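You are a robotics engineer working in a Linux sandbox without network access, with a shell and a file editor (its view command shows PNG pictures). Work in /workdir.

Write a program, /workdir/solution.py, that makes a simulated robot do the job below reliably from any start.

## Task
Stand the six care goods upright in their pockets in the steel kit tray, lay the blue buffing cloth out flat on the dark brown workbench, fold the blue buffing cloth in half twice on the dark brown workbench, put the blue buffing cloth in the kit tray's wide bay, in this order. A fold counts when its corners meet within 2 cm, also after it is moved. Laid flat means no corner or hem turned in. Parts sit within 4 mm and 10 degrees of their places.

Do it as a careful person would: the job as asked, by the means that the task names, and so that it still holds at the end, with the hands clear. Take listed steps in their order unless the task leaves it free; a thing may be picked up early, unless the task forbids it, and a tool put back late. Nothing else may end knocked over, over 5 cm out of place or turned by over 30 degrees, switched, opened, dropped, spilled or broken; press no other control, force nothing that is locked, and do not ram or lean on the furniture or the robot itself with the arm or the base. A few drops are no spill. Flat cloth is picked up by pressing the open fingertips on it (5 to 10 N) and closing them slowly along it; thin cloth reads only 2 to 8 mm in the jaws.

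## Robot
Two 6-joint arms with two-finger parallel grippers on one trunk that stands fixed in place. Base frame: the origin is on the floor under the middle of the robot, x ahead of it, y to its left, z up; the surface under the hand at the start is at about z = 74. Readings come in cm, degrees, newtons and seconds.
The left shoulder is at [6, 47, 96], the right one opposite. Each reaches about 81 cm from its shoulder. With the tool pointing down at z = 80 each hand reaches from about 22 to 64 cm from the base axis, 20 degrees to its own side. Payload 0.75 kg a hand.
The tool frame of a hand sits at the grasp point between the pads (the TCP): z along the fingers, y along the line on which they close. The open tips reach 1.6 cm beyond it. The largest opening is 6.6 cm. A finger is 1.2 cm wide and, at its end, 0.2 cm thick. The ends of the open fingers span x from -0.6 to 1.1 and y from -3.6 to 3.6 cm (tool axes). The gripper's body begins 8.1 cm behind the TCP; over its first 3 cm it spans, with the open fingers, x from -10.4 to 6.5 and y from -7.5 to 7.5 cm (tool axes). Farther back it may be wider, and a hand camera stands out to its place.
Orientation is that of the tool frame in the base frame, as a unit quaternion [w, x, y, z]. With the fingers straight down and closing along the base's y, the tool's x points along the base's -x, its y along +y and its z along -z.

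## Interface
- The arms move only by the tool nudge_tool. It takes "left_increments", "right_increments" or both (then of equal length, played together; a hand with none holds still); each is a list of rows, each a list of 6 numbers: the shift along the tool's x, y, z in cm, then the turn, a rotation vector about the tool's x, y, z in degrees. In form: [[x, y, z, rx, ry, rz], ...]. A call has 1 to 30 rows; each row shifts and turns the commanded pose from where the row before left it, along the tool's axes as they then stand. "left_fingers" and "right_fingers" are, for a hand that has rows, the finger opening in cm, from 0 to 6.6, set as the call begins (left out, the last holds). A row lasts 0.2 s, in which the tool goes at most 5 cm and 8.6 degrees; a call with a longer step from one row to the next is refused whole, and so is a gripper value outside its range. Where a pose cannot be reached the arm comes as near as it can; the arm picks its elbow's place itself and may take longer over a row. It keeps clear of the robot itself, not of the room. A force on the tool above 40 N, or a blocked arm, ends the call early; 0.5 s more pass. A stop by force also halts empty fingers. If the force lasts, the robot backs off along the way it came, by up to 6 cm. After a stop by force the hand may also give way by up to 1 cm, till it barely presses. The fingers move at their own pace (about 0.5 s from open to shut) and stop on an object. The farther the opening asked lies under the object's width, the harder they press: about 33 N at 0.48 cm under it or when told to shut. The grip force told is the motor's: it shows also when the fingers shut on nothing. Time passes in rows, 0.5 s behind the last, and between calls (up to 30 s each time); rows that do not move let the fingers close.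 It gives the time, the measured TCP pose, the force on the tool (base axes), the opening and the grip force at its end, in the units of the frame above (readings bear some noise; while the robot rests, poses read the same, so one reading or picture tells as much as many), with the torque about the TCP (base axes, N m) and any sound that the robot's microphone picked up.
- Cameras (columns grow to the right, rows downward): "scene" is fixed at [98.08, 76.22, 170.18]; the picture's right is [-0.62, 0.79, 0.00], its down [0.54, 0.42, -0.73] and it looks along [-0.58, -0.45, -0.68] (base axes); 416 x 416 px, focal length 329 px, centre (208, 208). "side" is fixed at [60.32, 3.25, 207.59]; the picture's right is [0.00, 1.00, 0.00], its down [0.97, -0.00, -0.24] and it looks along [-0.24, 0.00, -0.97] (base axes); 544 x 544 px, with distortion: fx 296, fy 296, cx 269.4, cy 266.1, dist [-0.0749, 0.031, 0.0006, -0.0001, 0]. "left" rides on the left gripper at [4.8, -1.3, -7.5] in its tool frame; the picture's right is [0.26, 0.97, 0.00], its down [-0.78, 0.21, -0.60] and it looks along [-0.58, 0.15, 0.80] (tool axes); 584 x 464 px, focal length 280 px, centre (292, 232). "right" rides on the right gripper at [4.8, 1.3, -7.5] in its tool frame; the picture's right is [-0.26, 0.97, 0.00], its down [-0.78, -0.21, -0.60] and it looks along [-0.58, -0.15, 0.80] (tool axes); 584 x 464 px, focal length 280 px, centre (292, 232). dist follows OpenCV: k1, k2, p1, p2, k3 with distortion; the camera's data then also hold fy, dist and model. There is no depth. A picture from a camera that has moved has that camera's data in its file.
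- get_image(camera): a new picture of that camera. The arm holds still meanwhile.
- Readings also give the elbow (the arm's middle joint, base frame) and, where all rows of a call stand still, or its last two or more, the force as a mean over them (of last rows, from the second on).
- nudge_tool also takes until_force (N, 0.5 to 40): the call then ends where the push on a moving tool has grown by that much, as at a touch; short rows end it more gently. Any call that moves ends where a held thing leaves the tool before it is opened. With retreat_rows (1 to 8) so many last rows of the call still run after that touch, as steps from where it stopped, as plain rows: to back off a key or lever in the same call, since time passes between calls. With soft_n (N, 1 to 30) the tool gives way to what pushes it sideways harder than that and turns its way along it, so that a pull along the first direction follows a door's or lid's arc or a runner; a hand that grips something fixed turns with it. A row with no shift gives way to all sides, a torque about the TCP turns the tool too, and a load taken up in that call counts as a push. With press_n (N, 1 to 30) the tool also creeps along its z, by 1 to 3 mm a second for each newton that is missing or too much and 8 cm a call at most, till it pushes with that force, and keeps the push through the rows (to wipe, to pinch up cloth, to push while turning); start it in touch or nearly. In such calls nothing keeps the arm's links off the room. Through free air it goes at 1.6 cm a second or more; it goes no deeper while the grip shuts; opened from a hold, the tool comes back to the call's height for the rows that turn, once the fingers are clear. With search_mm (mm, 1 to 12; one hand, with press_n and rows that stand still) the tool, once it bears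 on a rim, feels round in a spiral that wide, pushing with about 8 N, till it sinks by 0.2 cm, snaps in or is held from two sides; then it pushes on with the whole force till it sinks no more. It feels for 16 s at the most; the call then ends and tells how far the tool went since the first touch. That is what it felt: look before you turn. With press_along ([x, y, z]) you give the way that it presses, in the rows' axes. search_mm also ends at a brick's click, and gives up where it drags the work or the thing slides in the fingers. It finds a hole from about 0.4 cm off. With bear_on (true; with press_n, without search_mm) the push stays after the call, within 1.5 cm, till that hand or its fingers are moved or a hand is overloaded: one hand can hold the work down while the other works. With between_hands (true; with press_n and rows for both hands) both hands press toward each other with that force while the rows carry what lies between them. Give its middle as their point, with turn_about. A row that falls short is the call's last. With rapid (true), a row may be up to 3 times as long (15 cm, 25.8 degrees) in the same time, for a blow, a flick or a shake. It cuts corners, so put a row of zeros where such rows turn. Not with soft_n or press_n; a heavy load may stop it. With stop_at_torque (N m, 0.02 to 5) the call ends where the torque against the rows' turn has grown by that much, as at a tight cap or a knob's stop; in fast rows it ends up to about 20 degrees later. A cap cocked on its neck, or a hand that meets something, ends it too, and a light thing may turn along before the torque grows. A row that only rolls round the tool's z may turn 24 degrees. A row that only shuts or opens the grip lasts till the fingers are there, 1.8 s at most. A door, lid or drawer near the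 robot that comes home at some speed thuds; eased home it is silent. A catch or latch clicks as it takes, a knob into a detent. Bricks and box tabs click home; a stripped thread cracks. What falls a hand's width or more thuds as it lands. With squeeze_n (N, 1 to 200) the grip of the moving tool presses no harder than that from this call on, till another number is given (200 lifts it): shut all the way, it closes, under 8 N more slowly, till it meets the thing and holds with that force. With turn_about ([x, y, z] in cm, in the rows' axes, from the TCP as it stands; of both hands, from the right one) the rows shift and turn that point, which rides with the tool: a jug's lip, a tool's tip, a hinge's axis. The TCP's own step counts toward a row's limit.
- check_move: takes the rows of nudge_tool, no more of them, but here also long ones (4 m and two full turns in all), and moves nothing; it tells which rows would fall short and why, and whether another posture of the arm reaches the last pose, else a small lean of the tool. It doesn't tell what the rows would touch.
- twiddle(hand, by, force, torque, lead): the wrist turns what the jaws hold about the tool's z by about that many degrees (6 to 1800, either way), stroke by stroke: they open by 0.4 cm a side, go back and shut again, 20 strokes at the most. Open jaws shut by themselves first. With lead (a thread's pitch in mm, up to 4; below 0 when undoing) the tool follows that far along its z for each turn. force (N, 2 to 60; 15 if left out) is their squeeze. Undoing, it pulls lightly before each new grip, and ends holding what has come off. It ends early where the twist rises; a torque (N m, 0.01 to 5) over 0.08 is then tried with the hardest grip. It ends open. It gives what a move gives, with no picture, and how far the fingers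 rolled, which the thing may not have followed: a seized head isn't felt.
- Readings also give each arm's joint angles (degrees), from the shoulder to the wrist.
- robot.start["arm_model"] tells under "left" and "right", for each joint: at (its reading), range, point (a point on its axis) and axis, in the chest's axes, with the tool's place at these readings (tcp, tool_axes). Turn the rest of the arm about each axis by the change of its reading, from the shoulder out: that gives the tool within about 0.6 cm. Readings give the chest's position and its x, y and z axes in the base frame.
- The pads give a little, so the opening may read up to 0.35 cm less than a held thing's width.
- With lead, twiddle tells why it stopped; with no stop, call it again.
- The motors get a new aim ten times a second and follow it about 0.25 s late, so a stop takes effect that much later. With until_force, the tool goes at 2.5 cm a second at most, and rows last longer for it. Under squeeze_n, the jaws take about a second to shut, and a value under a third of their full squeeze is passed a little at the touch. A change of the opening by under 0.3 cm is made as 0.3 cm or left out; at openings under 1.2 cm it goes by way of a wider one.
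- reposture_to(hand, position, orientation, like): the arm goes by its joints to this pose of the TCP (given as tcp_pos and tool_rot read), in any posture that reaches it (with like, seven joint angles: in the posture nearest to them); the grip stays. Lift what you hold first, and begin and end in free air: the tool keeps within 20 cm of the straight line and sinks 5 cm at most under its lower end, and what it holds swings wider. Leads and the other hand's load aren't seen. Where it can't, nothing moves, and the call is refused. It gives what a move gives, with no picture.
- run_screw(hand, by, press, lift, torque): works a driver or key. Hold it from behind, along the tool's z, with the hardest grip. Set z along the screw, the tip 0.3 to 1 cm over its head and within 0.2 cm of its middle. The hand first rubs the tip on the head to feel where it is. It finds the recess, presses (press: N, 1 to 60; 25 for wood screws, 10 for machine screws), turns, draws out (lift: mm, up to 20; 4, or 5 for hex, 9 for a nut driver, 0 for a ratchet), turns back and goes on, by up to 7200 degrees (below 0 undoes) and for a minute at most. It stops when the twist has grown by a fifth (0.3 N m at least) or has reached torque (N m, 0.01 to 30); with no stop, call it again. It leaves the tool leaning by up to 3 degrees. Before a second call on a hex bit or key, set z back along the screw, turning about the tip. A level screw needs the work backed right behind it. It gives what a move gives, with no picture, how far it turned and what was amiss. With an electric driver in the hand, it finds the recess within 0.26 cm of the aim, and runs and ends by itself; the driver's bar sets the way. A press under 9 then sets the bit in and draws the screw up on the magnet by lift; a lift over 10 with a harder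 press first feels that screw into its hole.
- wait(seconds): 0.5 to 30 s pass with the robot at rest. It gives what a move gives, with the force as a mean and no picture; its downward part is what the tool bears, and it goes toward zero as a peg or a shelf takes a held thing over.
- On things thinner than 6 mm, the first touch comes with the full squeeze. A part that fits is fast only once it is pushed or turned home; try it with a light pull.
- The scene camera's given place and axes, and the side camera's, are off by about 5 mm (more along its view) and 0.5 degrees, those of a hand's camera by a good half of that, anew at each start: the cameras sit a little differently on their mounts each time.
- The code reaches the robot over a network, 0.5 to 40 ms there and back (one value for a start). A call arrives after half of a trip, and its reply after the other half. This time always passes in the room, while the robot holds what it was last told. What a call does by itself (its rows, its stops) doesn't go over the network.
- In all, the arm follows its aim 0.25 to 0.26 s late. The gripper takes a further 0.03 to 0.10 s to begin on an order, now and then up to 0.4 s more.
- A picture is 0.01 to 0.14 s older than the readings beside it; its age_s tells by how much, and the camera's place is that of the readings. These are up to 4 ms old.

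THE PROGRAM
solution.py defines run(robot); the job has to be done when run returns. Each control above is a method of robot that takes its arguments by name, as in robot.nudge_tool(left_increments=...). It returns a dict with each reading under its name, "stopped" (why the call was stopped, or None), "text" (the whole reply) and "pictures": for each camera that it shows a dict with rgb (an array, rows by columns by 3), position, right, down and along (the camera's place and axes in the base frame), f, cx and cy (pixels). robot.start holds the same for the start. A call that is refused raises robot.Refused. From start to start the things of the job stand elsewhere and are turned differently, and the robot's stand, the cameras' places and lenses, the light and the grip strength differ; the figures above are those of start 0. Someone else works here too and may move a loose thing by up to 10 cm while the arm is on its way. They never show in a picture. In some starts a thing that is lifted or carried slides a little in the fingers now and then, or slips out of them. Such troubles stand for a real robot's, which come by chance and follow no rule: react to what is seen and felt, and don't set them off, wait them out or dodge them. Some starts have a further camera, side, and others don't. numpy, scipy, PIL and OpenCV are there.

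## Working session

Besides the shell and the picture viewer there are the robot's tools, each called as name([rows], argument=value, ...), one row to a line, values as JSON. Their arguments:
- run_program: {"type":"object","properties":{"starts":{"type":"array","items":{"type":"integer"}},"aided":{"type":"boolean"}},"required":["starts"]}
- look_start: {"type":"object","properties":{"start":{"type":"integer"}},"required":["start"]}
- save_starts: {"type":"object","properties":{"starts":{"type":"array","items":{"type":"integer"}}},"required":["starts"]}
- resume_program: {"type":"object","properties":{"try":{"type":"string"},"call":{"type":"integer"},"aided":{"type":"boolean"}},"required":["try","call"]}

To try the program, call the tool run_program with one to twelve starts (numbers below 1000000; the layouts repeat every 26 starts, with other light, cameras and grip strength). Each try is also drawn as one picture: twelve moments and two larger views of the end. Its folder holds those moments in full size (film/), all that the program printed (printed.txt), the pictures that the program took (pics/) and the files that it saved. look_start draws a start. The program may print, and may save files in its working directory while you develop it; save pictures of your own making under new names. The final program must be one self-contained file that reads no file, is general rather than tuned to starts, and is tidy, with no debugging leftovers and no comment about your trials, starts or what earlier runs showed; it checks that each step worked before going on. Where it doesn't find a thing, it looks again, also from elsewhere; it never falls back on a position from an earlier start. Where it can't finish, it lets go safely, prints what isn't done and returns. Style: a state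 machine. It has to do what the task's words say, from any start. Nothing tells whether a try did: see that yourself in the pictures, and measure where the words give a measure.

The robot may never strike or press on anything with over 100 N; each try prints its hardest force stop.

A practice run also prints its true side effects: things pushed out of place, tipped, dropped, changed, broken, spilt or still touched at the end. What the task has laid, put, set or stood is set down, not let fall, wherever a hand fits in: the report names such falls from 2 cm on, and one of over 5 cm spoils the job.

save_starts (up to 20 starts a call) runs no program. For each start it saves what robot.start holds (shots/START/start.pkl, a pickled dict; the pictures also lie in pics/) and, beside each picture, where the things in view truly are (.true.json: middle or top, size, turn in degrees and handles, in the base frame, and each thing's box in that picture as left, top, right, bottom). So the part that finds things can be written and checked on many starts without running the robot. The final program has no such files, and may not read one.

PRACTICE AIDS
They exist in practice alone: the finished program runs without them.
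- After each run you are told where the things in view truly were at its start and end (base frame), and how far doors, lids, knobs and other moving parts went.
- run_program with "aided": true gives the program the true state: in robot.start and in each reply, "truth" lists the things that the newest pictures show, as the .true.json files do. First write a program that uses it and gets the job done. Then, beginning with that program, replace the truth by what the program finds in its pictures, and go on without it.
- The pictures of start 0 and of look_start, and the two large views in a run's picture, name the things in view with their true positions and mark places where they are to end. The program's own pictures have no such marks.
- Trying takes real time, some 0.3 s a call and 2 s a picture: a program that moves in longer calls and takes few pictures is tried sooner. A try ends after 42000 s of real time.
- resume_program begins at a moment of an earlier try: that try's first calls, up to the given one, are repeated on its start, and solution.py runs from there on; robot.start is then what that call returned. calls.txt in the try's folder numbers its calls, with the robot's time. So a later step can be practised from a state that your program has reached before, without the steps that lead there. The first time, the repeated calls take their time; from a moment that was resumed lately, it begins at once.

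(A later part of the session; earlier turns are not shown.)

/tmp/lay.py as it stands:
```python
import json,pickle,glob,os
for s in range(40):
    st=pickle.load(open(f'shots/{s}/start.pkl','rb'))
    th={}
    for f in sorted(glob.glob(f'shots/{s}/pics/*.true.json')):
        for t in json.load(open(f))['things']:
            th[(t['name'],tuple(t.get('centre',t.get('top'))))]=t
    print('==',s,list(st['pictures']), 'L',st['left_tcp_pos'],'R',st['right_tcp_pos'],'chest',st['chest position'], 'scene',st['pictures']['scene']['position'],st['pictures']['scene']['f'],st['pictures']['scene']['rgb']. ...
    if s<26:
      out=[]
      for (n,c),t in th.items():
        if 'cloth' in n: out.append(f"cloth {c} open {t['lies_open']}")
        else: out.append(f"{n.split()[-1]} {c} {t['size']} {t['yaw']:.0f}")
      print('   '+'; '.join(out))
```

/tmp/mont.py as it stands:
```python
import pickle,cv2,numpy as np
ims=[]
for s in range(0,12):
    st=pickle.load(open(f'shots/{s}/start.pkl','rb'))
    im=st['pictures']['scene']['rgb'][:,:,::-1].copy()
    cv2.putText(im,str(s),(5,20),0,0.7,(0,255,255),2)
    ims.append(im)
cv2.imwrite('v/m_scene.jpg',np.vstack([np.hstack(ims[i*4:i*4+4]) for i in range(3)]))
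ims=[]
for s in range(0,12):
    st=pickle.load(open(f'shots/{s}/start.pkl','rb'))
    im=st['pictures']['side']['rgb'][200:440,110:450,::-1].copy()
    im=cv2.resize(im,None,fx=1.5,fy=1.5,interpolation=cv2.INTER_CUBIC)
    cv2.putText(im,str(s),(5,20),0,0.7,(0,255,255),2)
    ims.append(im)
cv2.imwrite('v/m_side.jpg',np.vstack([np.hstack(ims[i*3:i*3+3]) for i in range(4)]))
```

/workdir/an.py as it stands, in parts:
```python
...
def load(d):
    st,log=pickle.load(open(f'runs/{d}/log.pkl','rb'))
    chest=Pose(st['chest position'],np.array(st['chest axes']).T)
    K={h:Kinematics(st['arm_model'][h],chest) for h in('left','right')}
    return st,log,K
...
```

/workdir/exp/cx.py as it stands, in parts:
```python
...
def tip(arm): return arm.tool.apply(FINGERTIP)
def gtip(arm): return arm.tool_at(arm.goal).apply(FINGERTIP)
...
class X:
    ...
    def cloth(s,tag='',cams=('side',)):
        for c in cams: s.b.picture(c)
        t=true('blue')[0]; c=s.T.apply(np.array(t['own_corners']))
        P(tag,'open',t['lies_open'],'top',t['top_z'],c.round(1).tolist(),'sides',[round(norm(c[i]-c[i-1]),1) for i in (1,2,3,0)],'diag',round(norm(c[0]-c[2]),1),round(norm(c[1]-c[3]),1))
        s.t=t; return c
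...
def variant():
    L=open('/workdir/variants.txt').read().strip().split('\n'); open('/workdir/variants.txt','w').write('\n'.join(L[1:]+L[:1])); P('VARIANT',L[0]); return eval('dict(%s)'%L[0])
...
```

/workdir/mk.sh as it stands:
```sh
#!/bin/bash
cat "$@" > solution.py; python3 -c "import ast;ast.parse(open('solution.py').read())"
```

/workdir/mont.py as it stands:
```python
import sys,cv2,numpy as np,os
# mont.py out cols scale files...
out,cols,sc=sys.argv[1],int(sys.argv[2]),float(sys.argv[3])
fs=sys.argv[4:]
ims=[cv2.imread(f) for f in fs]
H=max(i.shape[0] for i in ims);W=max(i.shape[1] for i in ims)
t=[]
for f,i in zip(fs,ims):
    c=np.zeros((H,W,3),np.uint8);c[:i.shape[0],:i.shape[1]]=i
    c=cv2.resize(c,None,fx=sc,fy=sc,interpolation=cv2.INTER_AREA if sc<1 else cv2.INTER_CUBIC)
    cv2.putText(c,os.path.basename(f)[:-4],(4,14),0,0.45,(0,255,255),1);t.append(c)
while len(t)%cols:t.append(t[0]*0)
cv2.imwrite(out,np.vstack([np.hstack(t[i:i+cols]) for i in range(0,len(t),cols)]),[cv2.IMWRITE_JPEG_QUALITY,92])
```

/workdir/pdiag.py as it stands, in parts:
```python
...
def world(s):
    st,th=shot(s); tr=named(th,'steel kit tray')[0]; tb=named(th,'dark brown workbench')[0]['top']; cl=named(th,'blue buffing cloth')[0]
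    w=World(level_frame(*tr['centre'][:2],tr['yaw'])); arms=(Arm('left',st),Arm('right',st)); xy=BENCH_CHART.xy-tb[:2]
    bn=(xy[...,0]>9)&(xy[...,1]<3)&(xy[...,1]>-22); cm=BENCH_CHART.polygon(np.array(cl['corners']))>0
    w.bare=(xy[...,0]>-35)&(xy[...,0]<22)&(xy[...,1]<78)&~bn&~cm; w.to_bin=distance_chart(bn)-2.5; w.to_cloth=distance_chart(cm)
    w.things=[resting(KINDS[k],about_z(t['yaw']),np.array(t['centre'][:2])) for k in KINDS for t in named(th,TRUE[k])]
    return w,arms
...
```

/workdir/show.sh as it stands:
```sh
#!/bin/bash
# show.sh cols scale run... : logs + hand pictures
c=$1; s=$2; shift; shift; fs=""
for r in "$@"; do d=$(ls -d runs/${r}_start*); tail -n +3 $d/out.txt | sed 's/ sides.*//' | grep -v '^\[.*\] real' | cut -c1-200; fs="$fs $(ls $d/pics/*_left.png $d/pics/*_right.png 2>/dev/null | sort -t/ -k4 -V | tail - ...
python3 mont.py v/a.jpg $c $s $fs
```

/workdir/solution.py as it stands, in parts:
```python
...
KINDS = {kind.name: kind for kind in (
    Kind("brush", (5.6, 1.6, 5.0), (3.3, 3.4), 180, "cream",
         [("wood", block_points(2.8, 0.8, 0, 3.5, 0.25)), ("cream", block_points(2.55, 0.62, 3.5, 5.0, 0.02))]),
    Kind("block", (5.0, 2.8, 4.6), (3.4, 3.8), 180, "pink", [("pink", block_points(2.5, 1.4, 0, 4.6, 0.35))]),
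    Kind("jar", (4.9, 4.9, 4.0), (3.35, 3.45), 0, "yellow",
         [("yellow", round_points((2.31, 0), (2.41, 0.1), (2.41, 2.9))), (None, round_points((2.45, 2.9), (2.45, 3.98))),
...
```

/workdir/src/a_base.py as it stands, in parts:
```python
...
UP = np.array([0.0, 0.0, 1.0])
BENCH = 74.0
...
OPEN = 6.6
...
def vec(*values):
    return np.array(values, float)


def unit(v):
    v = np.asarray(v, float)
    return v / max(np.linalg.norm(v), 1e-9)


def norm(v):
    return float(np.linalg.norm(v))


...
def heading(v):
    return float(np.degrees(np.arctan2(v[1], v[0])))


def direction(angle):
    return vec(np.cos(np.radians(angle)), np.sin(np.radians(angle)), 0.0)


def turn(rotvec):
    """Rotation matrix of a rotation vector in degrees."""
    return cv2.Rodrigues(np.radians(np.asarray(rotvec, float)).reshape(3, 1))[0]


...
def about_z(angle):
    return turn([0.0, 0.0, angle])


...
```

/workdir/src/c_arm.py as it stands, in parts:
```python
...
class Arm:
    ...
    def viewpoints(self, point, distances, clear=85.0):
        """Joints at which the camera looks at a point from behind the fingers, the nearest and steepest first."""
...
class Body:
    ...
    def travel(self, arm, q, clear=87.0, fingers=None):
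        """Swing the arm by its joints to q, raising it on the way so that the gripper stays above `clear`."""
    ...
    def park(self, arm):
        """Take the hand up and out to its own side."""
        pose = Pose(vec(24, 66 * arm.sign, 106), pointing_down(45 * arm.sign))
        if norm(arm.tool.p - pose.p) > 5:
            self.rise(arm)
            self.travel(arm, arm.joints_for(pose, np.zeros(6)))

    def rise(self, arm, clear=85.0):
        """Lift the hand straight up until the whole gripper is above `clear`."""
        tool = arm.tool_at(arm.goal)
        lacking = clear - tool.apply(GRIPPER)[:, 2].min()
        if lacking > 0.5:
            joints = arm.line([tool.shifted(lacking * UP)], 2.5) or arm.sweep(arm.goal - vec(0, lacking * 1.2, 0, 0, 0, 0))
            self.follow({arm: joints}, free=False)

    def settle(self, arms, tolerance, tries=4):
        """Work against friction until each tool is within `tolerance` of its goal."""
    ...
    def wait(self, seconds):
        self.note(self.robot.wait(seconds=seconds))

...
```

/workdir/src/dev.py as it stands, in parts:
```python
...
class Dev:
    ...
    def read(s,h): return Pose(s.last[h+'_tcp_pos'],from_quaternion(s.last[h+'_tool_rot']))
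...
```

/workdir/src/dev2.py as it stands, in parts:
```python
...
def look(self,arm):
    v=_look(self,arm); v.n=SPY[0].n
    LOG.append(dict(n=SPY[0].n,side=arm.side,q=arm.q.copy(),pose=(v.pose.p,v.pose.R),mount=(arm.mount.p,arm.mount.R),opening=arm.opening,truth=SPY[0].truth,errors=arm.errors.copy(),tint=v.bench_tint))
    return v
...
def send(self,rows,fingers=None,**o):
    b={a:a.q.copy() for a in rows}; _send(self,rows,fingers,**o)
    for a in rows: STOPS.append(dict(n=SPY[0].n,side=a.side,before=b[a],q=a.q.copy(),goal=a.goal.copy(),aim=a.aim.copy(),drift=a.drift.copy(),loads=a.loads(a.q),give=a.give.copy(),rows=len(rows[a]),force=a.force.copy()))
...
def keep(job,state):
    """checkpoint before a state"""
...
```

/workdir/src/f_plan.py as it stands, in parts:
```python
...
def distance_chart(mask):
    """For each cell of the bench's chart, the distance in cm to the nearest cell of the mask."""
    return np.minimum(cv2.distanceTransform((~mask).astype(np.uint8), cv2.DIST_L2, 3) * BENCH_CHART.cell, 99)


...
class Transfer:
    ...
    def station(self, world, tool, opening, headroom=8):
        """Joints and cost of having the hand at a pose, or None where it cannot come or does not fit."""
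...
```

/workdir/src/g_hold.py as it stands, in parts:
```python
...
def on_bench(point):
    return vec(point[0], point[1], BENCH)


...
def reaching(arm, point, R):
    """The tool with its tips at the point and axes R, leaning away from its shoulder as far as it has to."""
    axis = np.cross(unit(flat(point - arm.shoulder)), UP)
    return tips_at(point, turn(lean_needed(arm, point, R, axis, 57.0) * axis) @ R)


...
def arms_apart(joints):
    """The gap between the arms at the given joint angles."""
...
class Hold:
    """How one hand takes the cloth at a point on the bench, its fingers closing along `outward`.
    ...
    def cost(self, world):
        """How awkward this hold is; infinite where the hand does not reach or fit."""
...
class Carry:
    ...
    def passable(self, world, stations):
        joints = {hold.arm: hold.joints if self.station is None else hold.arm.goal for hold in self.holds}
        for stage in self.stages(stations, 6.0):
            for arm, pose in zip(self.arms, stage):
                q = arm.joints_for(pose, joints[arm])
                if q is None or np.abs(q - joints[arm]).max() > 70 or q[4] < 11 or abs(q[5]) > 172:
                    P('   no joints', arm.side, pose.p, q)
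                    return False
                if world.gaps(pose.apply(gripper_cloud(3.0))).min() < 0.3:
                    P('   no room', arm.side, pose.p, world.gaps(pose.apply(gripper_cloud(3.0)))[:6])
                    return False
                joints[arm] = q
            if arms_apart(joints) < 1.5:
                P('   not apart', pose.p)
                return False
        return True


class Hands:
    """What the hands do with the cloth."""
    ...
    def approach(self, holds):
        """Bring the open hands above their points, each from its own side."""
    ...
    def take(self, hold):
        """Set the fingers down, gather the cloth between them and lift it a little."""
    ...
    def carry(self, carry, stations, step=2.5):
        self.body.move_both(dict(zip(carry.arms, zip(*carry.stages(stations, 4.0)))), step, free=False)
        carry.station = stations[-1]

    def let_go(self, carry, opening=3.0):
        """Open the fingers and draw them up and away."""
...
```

```bash
cd /workdir && cat an.py | head -40; cat lay.py | head -20; python3 lay.py | cut -c1-200 | head -30; nproc; ls runs/014_start1 | head -20
```

```text
import sys,pickle,json,glob,os
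for _f in sorted(glob.glob('/workdir/src/[a-z]_*.py')): exec(compile(open(_f).read(),_f,'exec'))
np.set_printoptions(linewidth=200,suppress=True,precision=2)
def load(d):
    st,log=pickle.load(open(f'runs/{d}/log.pkl','rb'))
    chest=Pose(st['chest position'],np.array(st['chest axes']).T)
    K={h:Kinematics(st['arm_model'][h],chest) for h in('left','right')}
    return st,log,K
def rd(r,h): return Pose(r[h+'_tcp_pos'],from_quaternion(r[h+'_tool_rot']))
def shot(s):
    st=pickle.load(open(f'shots/{s}/start.pkl','rb')); th={}
    for f in sorted(glob.glob(f'shots/{s}/pics/*.true.json')):
        for t in json.load(open(f))['things']: th[(t['name'],tuple(t.get('centre',t.get('top'))))]=t
    return st,list(th.values())
def named(th,n): return [t for t in th if t['name']==n]
def save(f,rgb): cv2.imwrite('v/'+f,np.ascontiguousarray(rgb[:,:,::-1]),[cv2.IMWRITE_JPEG_QUALITY,92])
def grid(ims,cols):
    ims=list(ims)
    while len(ims)%cols: ims.append(ims[0]*0)
    return np.vstack([np.hstack(ims[i:i+cols]) for i in range(0,len(ims),cols)])
def hand_views(d):
    L=pickle.load(open(f'runs/{d}/log.pkl','rb')); out=[]
    fs=sorted([f[:-4] for f in glob.glob(f'runs/{d}/pics/*.png') if f.endswith(('_left.png','_right.png'))],key=lambda f:int(os.path.basename(f).split('_')[0]))
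    fs=fs[-len(L['log']):]
    for e,f in zip(L['log'],fs):
        assert f.endswith(e['side'])
        j=json.load(open(f+'.json')); j['rgb']=cv2.imread(f+'.png')[:,:,::-1]
        v=View(j); v.given=v.pose; v.pose=Pose(*e['pose']); v.q=e['q']; v.e=e; v.bench_tint=e.get('tint',v.bench_tint); v.f=f; v.n=e['n']; v.side=e['side']
        v.tool=v.pose@Pose(*e['mount']).inverse()
        for side in(-1,1): v.hide(v.tool.apply(finger_points(side,e['opening'])),6)
        out.append(v)
    return L,out
TRUE={'bottle':'polish bottle','jar':'wax jar','bar':'buffing bar','block':'scouring block','brush':'hand brush'}
def draw(im,v,t,col=(0,255,255),k=1,off=(0,0)):
    for c,_,px in t.drawn(v): cv2.polylines(im,[np.round(((px+0.5-off)*k-0.5)*16).astype(np.int32)],True,col,1,cv2.LINE_AA,4)
def crop(v,ts,size=260,r=6.0,c=None):
    c=ts[0].middle if c is None else c; p=v.project(c); r=v.focal[0]*r/v.pose.local(c)[2]; k=size/2/r; off=p+0.5-r
    im=cv2.warpAffine(v.rgb,np.array([[k,0,(0.5-off[0])*k-0.5],[0,k,(0.5-off[1])*k-0.5]]),(size,size),flags=cv2.INTER_CUBIC)
    im=(255*(im/255.)**0.75).astype(np.uint8)
    for t in ts: draw(im,v,t,k=k,off=off)
exec(open('an.py').read())
for s in range(26):
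    try: st,th=shot(s)
    except Exception as e: print(s,'no'); continue
    t=named(th,'steel kit tray')[0]; c=named(th,'blue buffing cloth')[0]; b=named(th,'dark brown workbench')[0]
    print(s,'tray',t['centre'][:2],t['yaw'],'bench',b['top'][:2],'cloth',c['centre'][:2],np.array(c['own_corners']).round().astype(int).tolist(),c['lies_open'])
print(sorted({t['name'] for t in th}))
0 tray [37.7, 28.3] -89.0 bench [60.0, -30.5] cloth [49.4, -6.0] [[50, -12, 74], [58, -15, 74], [52, -13, 78], [43, 2, 74]] 0.17
1 tray [37.1, 32.0] -91.0 bench [60.0, -30.5] cloth [47.2, -7.3] [[48, -14, 74], [57, -13, 74], [50, -12, 79], [39, 2, 74]] 0.17
2 tray [40.0, 24.1] -180.0 bench [60.0, -30.5] cloth [42.4, -8.3] [[46, -11, 74], [56, -8, 74], [52, -10, 78], [28, -11, 74]] 0.23
3 tray [41.6, 50.3] 177.0 bench [60.0, -10.5] cloth [41.3, 8.2] [[43, 2, 74], [52, 2, 74], [44, 1, 76], [35, 20, 75]] 0.21
4 tray [36.5, 26.9] 171.0 bench [55.0, -35.5] cloth [38.3, -13.0] [[39, -19, 74], [46, -22, 76], [43, -19, 79], [29, -5, 74]] 0.18
5 tray [43.8, 53.0] -93.0 bench [65.0, -10.5] cloth [46.8, 13.0] [[50, 7, 74], [58, 9, 74], [52, 8, 76], [35, 19, 74]] 0.19
6 tray [32.5, 26.0] -88.0 bench [55.0, -35.5] cloth [33.1, -14.3] [[33, -21, 74], [43, -20, 74], [33, -22, 77], [26, -9, 74]] 0.16
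7 tray [35.0, 27.9] -92.0 bench [55.0, -35.5] cloth [41.9, -12.7] [[42, -19, 74], [52, -21, 74], [44, -19, 77], [34, -8, 74]] 0.18
8 tray [37.6, 47.5] -89.0 bench [60.0, -10.5] cloth [37.8, 14.9] [[40, 8, 74], [49, 8, 74], [40, 8, 77], [30, 25, 74]] 0.2
9 tray [37.7, 30.6] -90.0 bench [60.0, -20.5] cloth [44.3, -0.5] [[47, -6, 74], [56, -5, 74], [48, -6, 79], [32, 4, 74]] 0.21
10 tray [33.7, 24.3] -86.0 bench [55.0, -35.5] cloth [36.9, -16.9] [[39, -22, 74], [48, -25, 74], [42, -23, 76], [27, -9, 74]] 0.21
11 tray [35.2, 26.6] 89.0 bench [55.0, -35.5] cloth [33.3, -7.9] [[33, -14, 74], [41, -18, 74], [37, -12, 80], [25, 1, 74]] 0.2
12 tray [42.7, 53.8] 178.0 bench [60.0, -10.5] cloth [40.2, 12.0] [[42, 6, 74], [52, 7, 74], [44, 7, 77], [29, 20, 74]] 0.19
13 tray [32.7, 28.5] -92.0 bench [55.0, -35.5] cloth [37.3, -17.2] [[39, -23, 74], [47, -24, 74], [41, -23, 78], [26, -12, 74]] 0.19
14 tray [35.7, 24.8] 74.0 bench [55.0, -35.5] cloth [39.0, -15.8] [[42, -22, 74], [51, -17, 74], [42, -21, 78], [27, -14, 74]] 0.2
15 tray [37.5, 45.7] -100.0 bench [60.0, -10.5] cloth [42.7, 9.1] [[48, 6, 74], [56, 10, 74], [50, 7, 74], [28, 9, 74]] 0.23
16 tray [34.8, 27.7] -94.0 bench [55.0, -35.5] cloth [32.7, -15.0] [[36, -20, 74], [45, -14, 74], [36, -21, 78], [22, -11, 74]] 0.18
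17 tray [36.3, 13.6] 91.0 bench [55.0, -35.5] cloth [41.8, -18.1] [[44, -24, 74], [53, -23, 74], [47, -23, 79], [31, -11, 74]] 0.19
18 tray [40.3, 40.8] -86.0 bench [60.0, -10.5] cloth [38.7, 10.0] [[41, 4, 74], [50, 5, 74], [43, 4, 78], [26, 17, 74]] 0.18
19 tray [40.2, 51.8] -93.0 bench [60.0, -10.5] cloth [42.1, 9.2] [[46, 6, 74], [55, 12, 74], [50, 6, 77], [31, 6, 74]] 0.19
20 tray [38.0, 33.4] -90.0 bench [60.0, -30.5] cloth [40.9, -12.1] [[44, -18, 74], [53, -16, 74], [45, -18, 78], [28, -6, 74]] 0.19
21 tray [37.5, 46.2] -92.0 bench [60.0, -10.5] cloth [40.8, 15.5] [[42, 9, 74], [52, 10, 74], [44, 9, 76], [32, 24, 74]] 0.18
22 tray [32.8, 28.1] -94.0 bench [55.0, -35.5] cloth [36.6, -18.8] [[40, -24, 74], [49, -22, 74], [40, -25, 78], [26, -18, 74]] 0.18
23 tray [39.5, 43.4] -89.0 bench [60.0, -10.5] cloth [38.1, 10.7] [[39, 5, 74], [47, 3, 75], [41, 7, 78], [33, 19, 74]] 0.17
24 tray [32.7, 21.2] 94.0 bench [50.0, -40.5] cloth [40.1, -21.0] [[42, -28, 74], [52, -27, 74], [44, -25, 80], [32, -12, 74]] 0.2
25 tray [34.7, 22.7] 7.0 bench [55.0, -35.5] cloth [38.0, -12.9] [[38, -19, 74], [48, -20, 74], [40, -20, 77], [30, -5, 74]] 0.17
['blue buffing cloth', 'buffing bar', 'dark brown workbench', 'hand brush', "kit tray's wide bay", 'polish bottle', 'scouring block', 'steel kit tray', 'wax jar']
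2
calls.txt
ck_277.pkl
film
film.png
log.pkl
out.txt
pics
printed.txt
solution.py
```

```bash
cd /workdir && cat > off.py <<'EOF'
# offline harness: load a job checkpoint with the current sources
import sys,pickle,glob,os,time
for _f in sorted(glob.glob('/workdir/src/[a-z]_*.py')): exec(compile(open(_f).read(),_f,'exec'))
np.set_printoptions(linewidth=200,suppress=True,precision=2,legacy='1.25')
QUIET=[True]
def P(*a):
    if not QUIET[0]: print(*a)
class Loader(pickle.Unpickler):
    def persistent_load(s,p): return globals()[p[1]] if p[0]=='cls' else None if p[0]=='robot' else KINDS[p[1]]
def job_of(f):
    if isinstance(f,int): f=glob.glob('/workdir/runs/014_start%d/ck_*.pkl'%f)[0]
    with open(f,'rb') as fh: pickle.load(fh); job=Loader(fh).load()
    job.world.to_cloth=distance_chart(job.world.bare&False)
    return job
def save(f,rgb): cv2.imwrite('v/'+f,np.ascontiguousarray(rgb[:,:,::-1]),[cv2.IMWRITE_JPEG_QUALITY,92])
EOF
cat > t.py <<'EOF'
exec(open('off.py').read())
job=job_of('runs/035_start1/ck_349.pkl'); w=job.world; L,R=job.left,job.right
A=vec(33.5,4.9,74); B=vec(59.2,-9.2,74); t=unit(B-A); n=np.cross(t,UP); S=A+19*n; print(S)
for arm,p in ((L,A+2*n),(R,S-2*n),(R,S-2*n+2.2*t)):
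  for r in (0,10,20,35):
    print(arm.side,p,r,[(a,f,round(h.cost(w),1),h.lean) for a in (-90,-50,-20,0,20,50) for f in (90,-90) for h in [Hold(arm,p,-t,a,r,f)] if h.cost(w)<1e9])
EOF
python3 t.py
```

```text
[ 24.36 -11.76  74.  ]
left [32.54  3.15 74.  ] 0 [(-90, 90, 15.8, 0.0), (-90, -90, 13.0, 0.0), (-50, 90, 5.1, 0.0), (-50, -90, 4.0, 0.0), (-20, 90, 2.4, 0.0), (-20, -90, 0.8, 0.0), (0, 90, 0.5, 0.0), (0, -90, 0.5, 0.0), (20, 90, 0.6, 0.0), (20, -90, 1.4, 0.0), (50, 90, 4.0, 0.0)]
left [32.54  3.15 74.  ] 10 [(-90, 90, 16.1, 0.0), (-90, -90, 13.0, 0.0), (-50, 90, 5.6, 0.0), (-50, -90, 4.0, 0.0), (-20, -90, 0.8, 0.0), (0, 90, 1.3, 0.0), (0, -90, 0.6, 0.0), (20, 90, 0.6, 0.0), (20, -90, 1.6, 0.0), (50, 90, 4.0, 0.0)]
left [32.54  3.15 74.  ] 20 [(-90, -90, 13.0, 0.0), (-50, 90, 6.1, 0.0), (-50, -90, 4.0, 0.0), (-20, -90, 1.5, 0.0), (0, -90, 1.8, 0.0), (20, 90, 1.8, 0.0), (20, -90, 2.3, 0.0), (50, 90, 5.6, 0.0)]
left [32.54  3.15 74.  ] 35 [(-90, 90, 14.9, 0.0), (-90, -90, 13.8, 0.0), (-50, -90, 4.8, 0.0)]
right [ 25.32 -10.    74.  ] 0 []
right [ 25.32 -10.    74.  ] 10 []
right [ 25.32 -10.    74.  ] 20 [(-90, -90, 15.3, 0.0)]
right [ 25.32 -10.    74.  ] 35 [(-90, -90, 14.7, 0.0)]
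right [ 27.25 -11.06  74.  ] 0 [(-50, -90, 5.5, 0.0), (20, -90, 3.0, 0.0)]
right [ 27.25 -11.06  74.  ] 10 [(-90, -90, 15.2, 0.0), (-50, -90, 5.9, 0.0)]
right [ 27.25 -11.06  74.  ] 20 [(-90, -90, 14.6, 0.0), (-50, -90, 6.3, 0.0)]
right [ 27.25 -11.06  74.  ] 35 [(-90, -90, 13.5, 0.0)]
```

```bash
cd /workdir && cat > exp/d3.py <<'EOF'
np.set_printoptions(legacy='1.25')
BASE='/workdir/runs/035_start1/ck_349.pkl'; CALL=349
def result(x,tag):
    c=x.cloth(tag); P('RESULT',tag,np.sort([norm(c[i]-c[j]) for i in range(4) for j in range(i)]).round(1)); return c
def overview(x,arm,p,d=(26,30)):
    for q in itertools.islice(arm.viewpoints(on_bench(p),d),0,1):
        x.b.travel(arm,q,fingers=OPEN); x.b.look(arm)
class Carry2(Carry):
    """stations: origin xyz, heading of the lay, pitch; holds have .across .depth"""
    def tips(s,st):
        n=direction(st[3]); t=direction(st[3]+90); down=np.cos(np.radians(st[4]))*n-np.sin(np.radians(st[4]))*UP
        return [st[:3]+h.across*t+h.depth*down for h in s.holds]
    def poses(s,st):
        return [reaching(h.arm,tip,about_z(st[3]-s.psi)@h.level) for h,tip in zip(s.holds,s.tips(st))]
    def stages(self, stations, step):
        fine = [stations[0] if self.station is None else self.station]
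        for end in stations:
            change = np.abs(end - fine[-1])
            fine += list(np.linspace(fine[-1], end, int(max(norm(change[:3]), change[3] / 3) / step) + 2)[1:])
        return [self.poses(station) for station in fine[1:]]
def experiment(job):
    x=X(job); L,R=x.L,x.R; b=x.b; w=job.world; w.to_cloth=distance_chart(w.bare&False); H=Hands(b); k=variant()
    for a in (L,R): b.rise(a,82)
    b.send({a:[[0.0]*6] for a in (L,R)},4.0,squeeze_n=200)
    c=x.cloth('half')+vec(0,0.3,0); B,A=on_bench((c[0]+c[3])/2),on_bench((c[1]+c[2])/2); t=unit(B-A); n=np.cross(t,UP); S=A+19*n
    h=Hold(L,A+2*n,-t,0,k.get('roll',10),-90); j=Hold(R,S-2*n+2.2*t,-t,20,0,-90)
    h.across,h.depth,j.across,j.depth=-2,0.4,-17+k.get('slack',0.3),2.2
    C=Carry2([h,j]); C.psi=heading(t); length=29.2; half=length/2
    E=vec(*k.get('E',(29,6)),0); psi=k.get('psi',0); n=direction(psi); low,back,brush,bulge=[k.get(*a) for a in (('low',1.2),('back',0.3),('brush',2.0),('bulge',0.5))]
    at=lambda d,z:vec(*(E+d*n)[:2],BENCH+z,psi,90)
    st=[vec(*(A+t)[:2],BENCH+7,C.psi,45),vec(*(A+8*t)[:2],BENCH+length*0.7,C.psi,70),at(2,length+2.5),at(-2,length+2.5),at(1.5+brush,length-1.5),at(half+2+brush,half-1)]
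    P('passable',C.passable(w,st))
    H.approach(C.holds)
    for q in C.holds: H.take(q); b.look(q.arm)
    H.carry(C,st[:4]); b.wait(1.0); x.cloth('hang',('side','scene')); P('lag',norm(np.subtract(*C.tips(C.station)))-norm(tip(L)-tip(R)),L.opening,R.opening); b.look(L); b.look(R)
    H.carry(C,st[4:],2.0); c=x.cloth('half way',('side','scene'))+vec(0,0.3,0); b.look(L); b.look(R)
    E2=(c[0]+c[3])/2; far=(C.station[:3]-E2)@n; top=C.station[2]-BENCH; way=[]; side=(C.station[:3]-E2)@direction(psi+90); P('far',far,'side',side)
    for f in np.linspace(0,1,7)[1:]:
        d=(1-f)*(1-bulge)+bulge*(1-np.sin(f*np.pi/2)); z=(1-f)*(1-bulge)+bulge*np.cos(f*np.pi/2)
        way.append(vec(*(E2+(back+d*(far-back))*n+side*(1-f)*direction(psi+90))[:2],BENCH+low+z*(top-low),psi,90*(1-f)))
    H.carry(C,way,1.6); b.settle(C.arms,0.3,2); P('  tips',*[(tip(a)-gtip(a)).round(1).tolist() for a in C.arms]); result(x,'down'); b.look(L); b.look(R)
    C.station=C.station+vec(*(-9.5*direction(psi+90)),0,0); h.across+=9.5; j.across+=9.5
    H.let_go(C,2.0); c=result(x,'two'); b.park(R); overview(x,L,C.station[:3]+n*half/2,(26,30,34)); keep(job,'quarter')
EOF
echo "low=1.2" > variants.txt && ./mk.sh src/[a-h]_*.py src/dev2.py exp/cx.py exp/d3.py
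```

```text
(no output)
```

resume_program(try="035_start1", call=349, aided=true)

```text
start 1: the program ran to its end; ended at 488 s after 11 calls; force stops 0; side effects: none; picture: runs/046_start1/film.png
truly, at the start (base frame, cm): steel kit tray middle [37.1, 32.0, 75.4], turned -91.0 degrees; polish bottle middle [59.5, 35.2, 78.4], turned -171.0 degrees; wax jar middle [62.9, 8.6, 76.0], turned -174.0 degrees; buffing bar middle [72.6, 32.4, 77.1], turned -46.0 degrees; buffing bar middle [60.2, 19.6, 77.1], turned 83.0 degrees; scouring block middle [75.7, 38.5, 76.3], turned 22.0 degrees; hand brush middle [60.2, 27.6, 76.5], turned -128.0 degrees; blue buffing cloth middle [47.2, -7.3, 76.7], its own corners [[48.4, -13.6, 74.2], [57.3, -13.3, 74.1], [50.3, -12.5, 79.3], [38.9, 1.7, 74.1]], 17% lying open; dark brown workbench top [60.0, -30.5, 74.0], turned -90.0 degrees; kit tray's wide bay top [37.0, 28.5, 74.4], turned -91.0 degrees
truly, at the end (base frame, cm): steel kit tray middle [37.2, 31.9, 75.4], turned -92.0 degrees; polish bottle middle [28.0, 41.8, 78.8], turned -169.0 degrees; wax jar middle [33.4, 41.6, 76.4], turned -125.0 degrees; buffing bar middle [38.8, 43.3, 77.5], turned -92.0 degrees; buffing bar middle [38.7, 39.5, 77.5], turned 89.0 degrees; scouring block middle [42.9, 41.4, 76.7], turned 88.0 degrees; hand brush middle [47.3, 41.2, 76.9], turned -92.0 degrees; blue buffing cloth middle [42.6, -10.0, 74.2], its own corners [[60.0, -9.5, 74.3], [34.5, 5.6, 74.8], [33.3, 4.3, 74.6], [59.2, -8.8, 74.3]], 50% lying open; dark brown workbench top [60.0, -30.5, 74.0], turned -90.0 degrees; kit tray's wide bay top [37.1, 28.4, 74.4], turned -92.0 degrees
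EXC
```

```bash
cd /workdir && ./show.sh 4 0.7 046
```

```text
[350 472s] VARIANT low=1.2
[352 472s] half open 0.5 top 75.5 [[59.6, -9.8, 74.3], [34.1, 5.3, 74.8], [32.9, 4.0, 74.6], [58.8, -9.1, 74.3]]
[352 472s]    not apart [ 27.91 -10.58  81.04]
[352 472s] passable False
[357 488s] EXTRA nudge_tool {'left hand out of reach, approached as far as the arm can': 'row 2 (row 2: the arm would meet the other arm; short by 1.3 cm and 0.0 degrees)'}
[357 488s] REFUSED reposture_to it found no way there; nothing moved
[358 488s] REFUSED reposture_to it found no way there; nothing moved
[359 488s] REFUSED reposture_to it found no way there; nothing moved
[360 488s] Traceback (most recent call last):
  File "solution.py", line 2251, in run
    try: main(robot)
         ~~~~^^^^^^^
  File "solution.py", line 2361, in main
    job,state=revive(); experiment(job)
                        ~~~~~~~~~~^^^^^
  File "solution.py", line 2467, in experiment
    for q in C.holds: H.take(q); b.look(q.arm)
                      ~~~~~~^^^
  File "solution.py", line 1757, in take
    body.move(arm, [hold.tool(hold.lands).shifted(UP)], 2.0, SPREAD)
    ~~~~~~~~~^^^^^^^^^^^^^^^^^^^^^^^^^^^^^^^^^^^^^^^^^^^^^^^^^^^^^^^
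  File "solution.py", line 636, in move
    self.follow({arm: joints}, fingers, free)
    ~~~~~~~~~~~^^^^^^^^^^^^^^^^^^^^^^^^^^^^^^
  File "solution.py", line 626, in follow
    self.send({arm: arm.rows_along(path) for arm, path in joints.items()}, fingers)
    ~~~~~~~~~^^^^^^^^^^^^^^^^^^^^^^^^^^^^^^^^^^^^^^^^^^^^^^^^^^^^^^^^^^^^^^^^^^^^^^
  File "solution.py", line 2200, in send
    b={a:a.q.copy() for a in rows}; _send(self,rows,fingers,**o)
                                    ~~~~~^^^^^^^^^^^^^^^^^^^^^^^
  File "solution.py", line 621, in send
    raise Slip(stopped)
<run_path>.Slip: left hand out of reach, approached as far as the arm can
```

View /workdir/v/a.jpg

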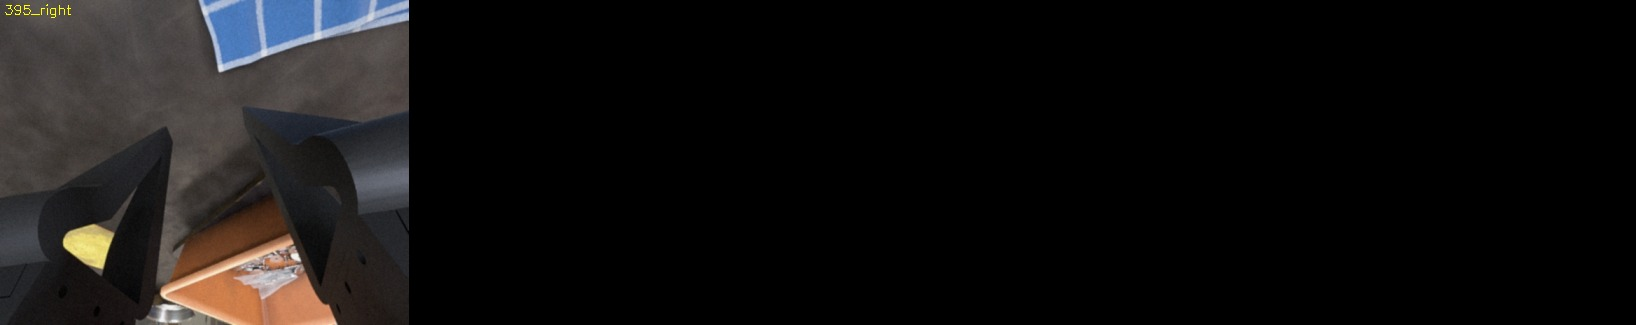

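```bash
cd /workdir && python3 - <<'EOF'
s=open('exp/d3.py').read()
s=s.replace("h=Hold(L,A+2*n,-t,0,k.get('roll',10),-90); j=Hold(R,S-2*n+2.2*t,-t,20,0,-90)",
"h=Hold(L,A+2*n,-t,0,k.get('roll',10),-90,15); j=Hold(R,S-2*n+2.2*t,-t,20,0,-90,15)\n    for q,sg in ((h,1),(j,-1)): q.level=turn(17*np.cross(sg*n,UP))@q.level")
s=s.replace("P('passable',C.passable(w,st))","ok=C.passable(w,st); P('passable',ok,h.cost(w),j.cost(w),arms_apart({L:h.joints,R:j.joints}))\n    if not ok: return")
open('exp/d3.py','w').write(s)
EOF
cat > t.py <<'EOF'
exec(open('off.py').read()); QUIET[0]=False
job=job_of('runs/035_start1/ck_349.pkl'); w=job.world; L,R=job.left,job.right
src=open('exp/d3.py').read()
class X:
    def __init__(s,job): s.L,s.R,s.b=job.left,job.right,s
    def rise(s,*a): pass
    def send(s,*a,**k): pass
    def cloth(s,*a): return np.array([[59.6, -9.8, 74.3], [34.1, 5.3, 74.8], [32.9, 4.0, 74.6], [58.8, -9.1, 74.3]])
variant=lambda:{}
exec(src.replace("if not ok: return","return"))
experiment(job)
EOF
python3 t.py
```

```text
passable True 1.0674141093176206 inf 1.125984196160305
```

```bash
cd /workdir && cat > t.py <<'EOF'
exec(open('off.py').read())
job=job_of('runs/035_start1/ck_349.pkl'); w=job.world; L,R=job.left,job.right
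A=vec(33.5,4.9,74); B=vec(59.2,-9.2,74); t=unit(B-A); n=np.cross(t,UP); S=A+19*n
hs=[(c,a,f,ti,h) for a in (-35,-20,0,20,35) for f in (90,-90) for ti in (0,15,25,35) for h in [Hold(L,A+2*n,-t,a,10,f,ti)] for c in [h.cost(w)] if c<1e9]
js=[(c,a,f,ti,h) for a in (-50,-35,-20,0,20,35,50) for f in (90,-90) for ti in (0,15,25,35) for h in [Hold(R,S-2*n+2.2*t,-t,a,0,f,ti)] for c in [h.cost(w)] if c<1e9]
res=[(round(a[0]+b[0],1),a[1:4],b[1:4],round(g,1)) for a in hs for b in js for g in [arms_apart({L:a[4].joints,R:b[4].joints})] if g>2]
for r in sorted(res)[:12]: print(r)
EOF
python3 t.py
```

```text
(5.7, (0, -90, 0), (35, 90, 25), 3.0)
(5.7, (0, 90, 15), (35, 90, 25), 2.1)
(5.9, (-20, -90, 0), (35, 90, 25), 3.0)
(5.9, (0, -90, 15), (35, 90, 15), 4.2)
(6.1, (0, -90, 15), (35, 90, 0), 2.1)
(6.2, (0, -90, 15), (35, -90, 25), 2.5)
(6.2, (0, -90, 15), (35, 90, 25), 5.7)
(6.3, (-20, -90, 15), (35, 90, 15), 2.8)
(6.3, (20, 90, 15), (35, 90, 25), 3.4)
(6.4, (20, -90, 0), (35, 90, 15), 3.0)
(6.5, (0, 90, 25), (35, 90, 15), 2.8)
(6.6, (-20, -90, 15), (35, 90, 25), 4.5)
```

```bash
cd /workdir && sed -i 's/j=Hold(R,S-2\*n+2.2\*t,-t,20,0,-90,15)/j=Hold(R,S-2*n+2.2*t,-t,35,0,-90,25)/' exp/d3.py && ./mk.sh src/[a-h]_*.py src/dev2.py exp/cx.py exp/d3.py
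```

```text
(no output)
```

resume_program(try="035_start1", call=349, aided=true)

```text
start 1: the program ran to its end; ended at 472 s after 3 calls; force stops 0; side effects: none; picture: runs/047_start1/film.png
truly, at the start (base frame, cm): steel kit tray middle [37.1, 32.0, 75.4], turned -91.0 degrees; polish bottle middle [59.5, 35.2, 78.4], turned -171.0 degrees; wax jar middle [62.9, 8.6, 76.0], turned -174.0 degrees; buffing bar middle [72.6, 32.4, 77.1], turned -46.0 degrees; buffing bar middle [60.2, 19.6, 77.1], turned 83.0 degrees; scouring block middle [75.7, 38.5, 76.3], turned 22.0 degrees; hand brush middle [60.2, 27.6, 76.5], turned -128.0 degrees; blue buffing cloth middle [47.2, -7.3, 76.7], its own corners [[48.4, -13.6, 74.2], [57.3, -13.3, 74.1], [50.3, -12.5, 79.3], [38.9, 1.7, 74.1]], 17% lying open; dark brown workbench top [60.0, -30.5, 74.0], turned -90.0 degrees; kit tray's wide bay top [37.0, 28.5, 74.4], turned -91.0 degrees
truly, at the end (base frame, cm): steel kit tray middle [37.2, 31.9, 75.4], turned -92.0 degrees; polish bottle middle [28.0, 41.8, 78.8], turned -169.0 degrees; wax jar middle [33.4, 41.6, 76.4], turned -125.0 degrees; buffing bar middle [38.8, 43.3, 77.5], turned -92.0 degrees; buffing bar middle [38.7, 39.5, 77.5], turned 89.0 degrees; scouring block middle [42.9, 41.4, 76.7], turned 88.0 degrees; hand brush middle [47.3, 41.2, 76.9], turned -92.0 degrees; blue buffing cloth middle [42.6, -10.0, 74.2], its own corners [[60.0, -9.5, 74.3], [34.5, 5.6, 74.8], [33.3, 4.3, 74.6], [59.2, -8.8, 74.3]], 50% lying open; dark brown workbench top [60.0, -30.5, 74.0], turned -90.0 degrees; kit tray's wide bay top [37.1, 28.4, 74.4], turned -92.0 degrees; washer middle [70.8, -34.7, 76.0], turned -90.0 degrees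; sleeve nut middle [72.8, -32.5, 76.3], turned 36.0 degrees; washer middle [73.0, -36.3, 76.8], turned -90.0 degrees; sleeve nut middle [74.6, -31.7, 76.4], turned -83.0 degrees; wide washer middle [72.2, -39.5, 76.6], turned -88.0 degrees; washer middle [71.2, -42.3, 76.0], turned -90.0 degrees
```

```bash
cd /workdir && N=9 ./show.sh 3 0.8 047
```

```text
[350 472s] VARIANT low=1.2
[352 472s] half open 0.5 top 75.5 [[59.6, -9.8, 74.3], [34.1, 5.3, 74.8], [32.9, 4.0, 74.6], [58.8, -9.1, 74.3]]
[352 472s]    no joints right [ 27.68 -11.    81.08] [ 59.18  21.84 114.57  -2.71  28.41  -3.41]
[352 472s] passable False 1.06603400707833 5.0465237731224155 2.4820288189098973
```

View /workdir/v/a.jpg

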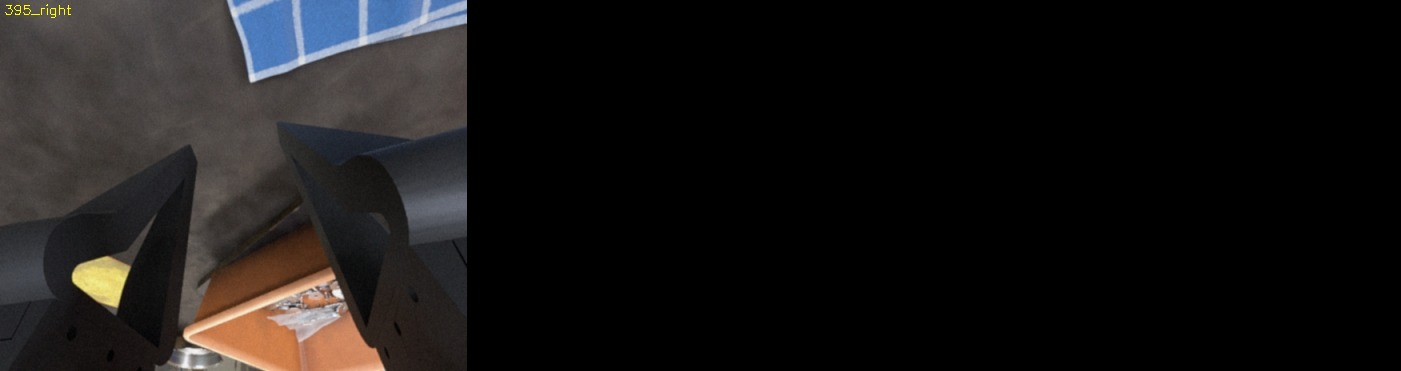

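```bash
cd /workdir && cat > t.py <<'EOF'
exec(open('off.py').read()); QUIET[0]=False
job=job_of('runs/035_start1/ck_349.pkl'); w=job.world; L,R=job.left,job.right
src=open('exp/d3.py').read()
class X:
    def __init__(s,job): s.L,s.R,s.b=job.left,job.right,s
    def rise(s,*a): pass
    def send(s,*a,**k): pass
    def cloth(s,*a): return np.array([[59.6, -9.8, 74.3], [34.1, 5.3, 74.8], [32.9, 4.0, 74.6], [58.8, -9.1, 74.3]])
variant=lambda:{}
for f in (90,-90):
  exec(src.replace("35,0,-90,25","35,0,%d,25"%f).replace("if not ok: return","P(h.joints,j.joints);return"))
  experiment(job)
EOF
python3 t.py
```

```text
   no joints right [ 27.32 -11.62  80.87] None
passable False 1.0674141093176206 5.094349915611807 5.701844197637889
[ 54.6   40.26  92.01  14.95  32.13 103.27] [ 51.56  30.05 117.75  45.38  23.63  90.6 ]
   no joints right [ 27.64 -11.04  81.08] [ 59.21  21.78 114.68  -2.72  28.36  -3.39]
passable False 1.0674141093176206 5.083535561248847 2.482028839800731
[ 54.6   40.26  92.01  14.95  32.13 103.27] [ 52.08  30.16 116.57  43.49  24.57 -86.87]
```

```bash
cd /workdir && sed -i 's/np.abs(q - joints\[arm\]).max() > 70/np.abs(q - joints[arm]).max() > 100/' src/g_hold.py && python3 t.py && ./mk.sh src/[a-h]_*.py src/dev2.py exp/cx.py exp/d3.py
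```

```text
   no joints right [ 27.32 -11.62  80.87] None
passable False 1.0674141093176206 5.094349915611807 5.701844197637889
[ 54.6   40.26  92.01  14.95  32.13 103.27] [ 51.56  30.05 117.75  45.38  23.63  90.6 ]
passable True 1.0674141093176206 5.083535561248847 2.482028839800731
[ 54.6   40.26  92.01  14.95  32.13 103.27] [ 52.08  30.16 116.57  43.49  24.57 -86.87]
```

resume_program(try="035_start1", call=349, aided=true)

```text
start 1: the program ran to its end; ended at 539 s after 41 calls; force stops 0; side effects: none; picture: runs/048_start1/film.png
truly, at the start (base frame, cm): steel kit tray middle [37.1, 32.0, 75.4], turned -91.0 degrees; polish bottle middle [59.5, 35.2, 78.4], turned -171.0 degrees; wax jar middle [62.9, 8.6, 76.0], turned -174.0 degrees; buffing bar middle [72.6, 32.4, 77.1], turned -46.0 degrees; buffing bar middle [60.2, 19.6, 77.1], turned 83.0 degrees; scouring block middle [75.7, 38.5, 76.3], turned 22.0 degrees; hand brush middle [60.2, 27.6, 76.5], turned -128.0 degrees; blue buffing cloth middle [47.2, -7.3, 76.7], its own corners [[48.4, -13.6, 74.2], [57.3, -13.3, 74.1], [50.3, -12.5, 79.3], [38.9, 1.7, 74.1]], 17% lying open; dark brown workbench top [60.0, -30.5, 74.0], turned -90.0 degrees; kit tray's wide bay top [37.0, 28.5, 74.4], turned -91.0 degrees
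truly, at the end (base frame, cm): steel kit tray middle [37.2, 31.9, 75.4], turned -92.0 degrees; polish bottle middle [28.0, 41.8, 78.8], turned -169.0 degrees; wax jar middle [33.4, 41.6, 76.4], turned -125.0 degrees; buffing bar middle [38.8, 43.3, 77.5], turned -92.0 degrees; buffing bar middle [38.7, 39.5, 77.5], turned 89.0 degrees; scouring block middle [42.9, 41.4, 76.7], turned 88.0 degrees; hand brush middle [47.3, 41.2, 76.9], turned -92.0 degrees; blue buffing cloth middle [38.4, -3.4, 74.7], its own corners [[29.3, 5.0, 74.1], [32.3, 6.0, 75.3], [30.4, 4.5, 74.7], [33.0, 5.9, 74.1]], 26% lying open; dark brown workbench top [60.0, -30.5, 74.0], turned -90.0 degrees; kit tray's wide bay top [37.1, 28.4, 74.4], turned -92.0 degrees
```

```bash
cd /workdir && N=9 ./show.sh 3 0.8 048
```

```text
[350 472s] VARIANT low=1.2
[352 472s] half open 0.5 top 75.5 [[59.6, -9.8, 74.3], [34.1, 5.3, 74.8], [32.9, 4.0, 74.6], [58.8, -9.1, 74.3]]
[352 472s] passable True 1.06603400707833 5.0465237731224155 2.4820288189098973
[358 490s]   pressed left [-0.1, 0.3, -0.1] 7.5
[360 494s]   shut left -3.1 0.27 33.0
[361 495s]   lifted left 0.25 33.1
[364 497s]   pressed right [-0.1, -0.2, -0.1] 9.1
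[367 505s]   shut right 0.3 0.27 11.3
[368 506s]   lifted right 0.24 10.9
[373 513s] hang open 0.08 top 106.6 [[29.5, 3.8, 76.8], [27.0, 6.2, 105.9], [26.9, 4.9, 106.5], [28.0, 6.4, 80.0]]
[373 513s] lag 0.2515367716490484 0.25 0.24
[378 517s] half way open 0.28 top 88.8 [[31.4, 4.7, 74.1], [47.5, 6.2, 88.1], [47.3, 4.9, 88.7], [32.8, 5.8, 74.1]]
[380 517s] far 15.462988211873565 side 0.4177837066616226
[381 521s]   tips [-0.2, -0.1, 0.1] [0.0, 0.2, 0.1]
[382 521s] down open 0.25 top 77.3 [[28.8, 4.6, 74.1], [32.6, 5.7, 76.1], [32.7, 4.4, 76.7], [32.5, 5.7, 74.1]]
[382 521s] RESULT down [1.4 2.  2.9 3.9 4.4 4.7]
[387 529s] two open 0.26 top 78.0 [[28.9, 4.7, 74.1], [31.9, 5.7, 75.3], [30.0, 4.2, 74.7], [32.6, 5.6, 74.1]]
[387 529s] RESULT two [1.3 1.4 2.5 3.  3.4 3.8]
```

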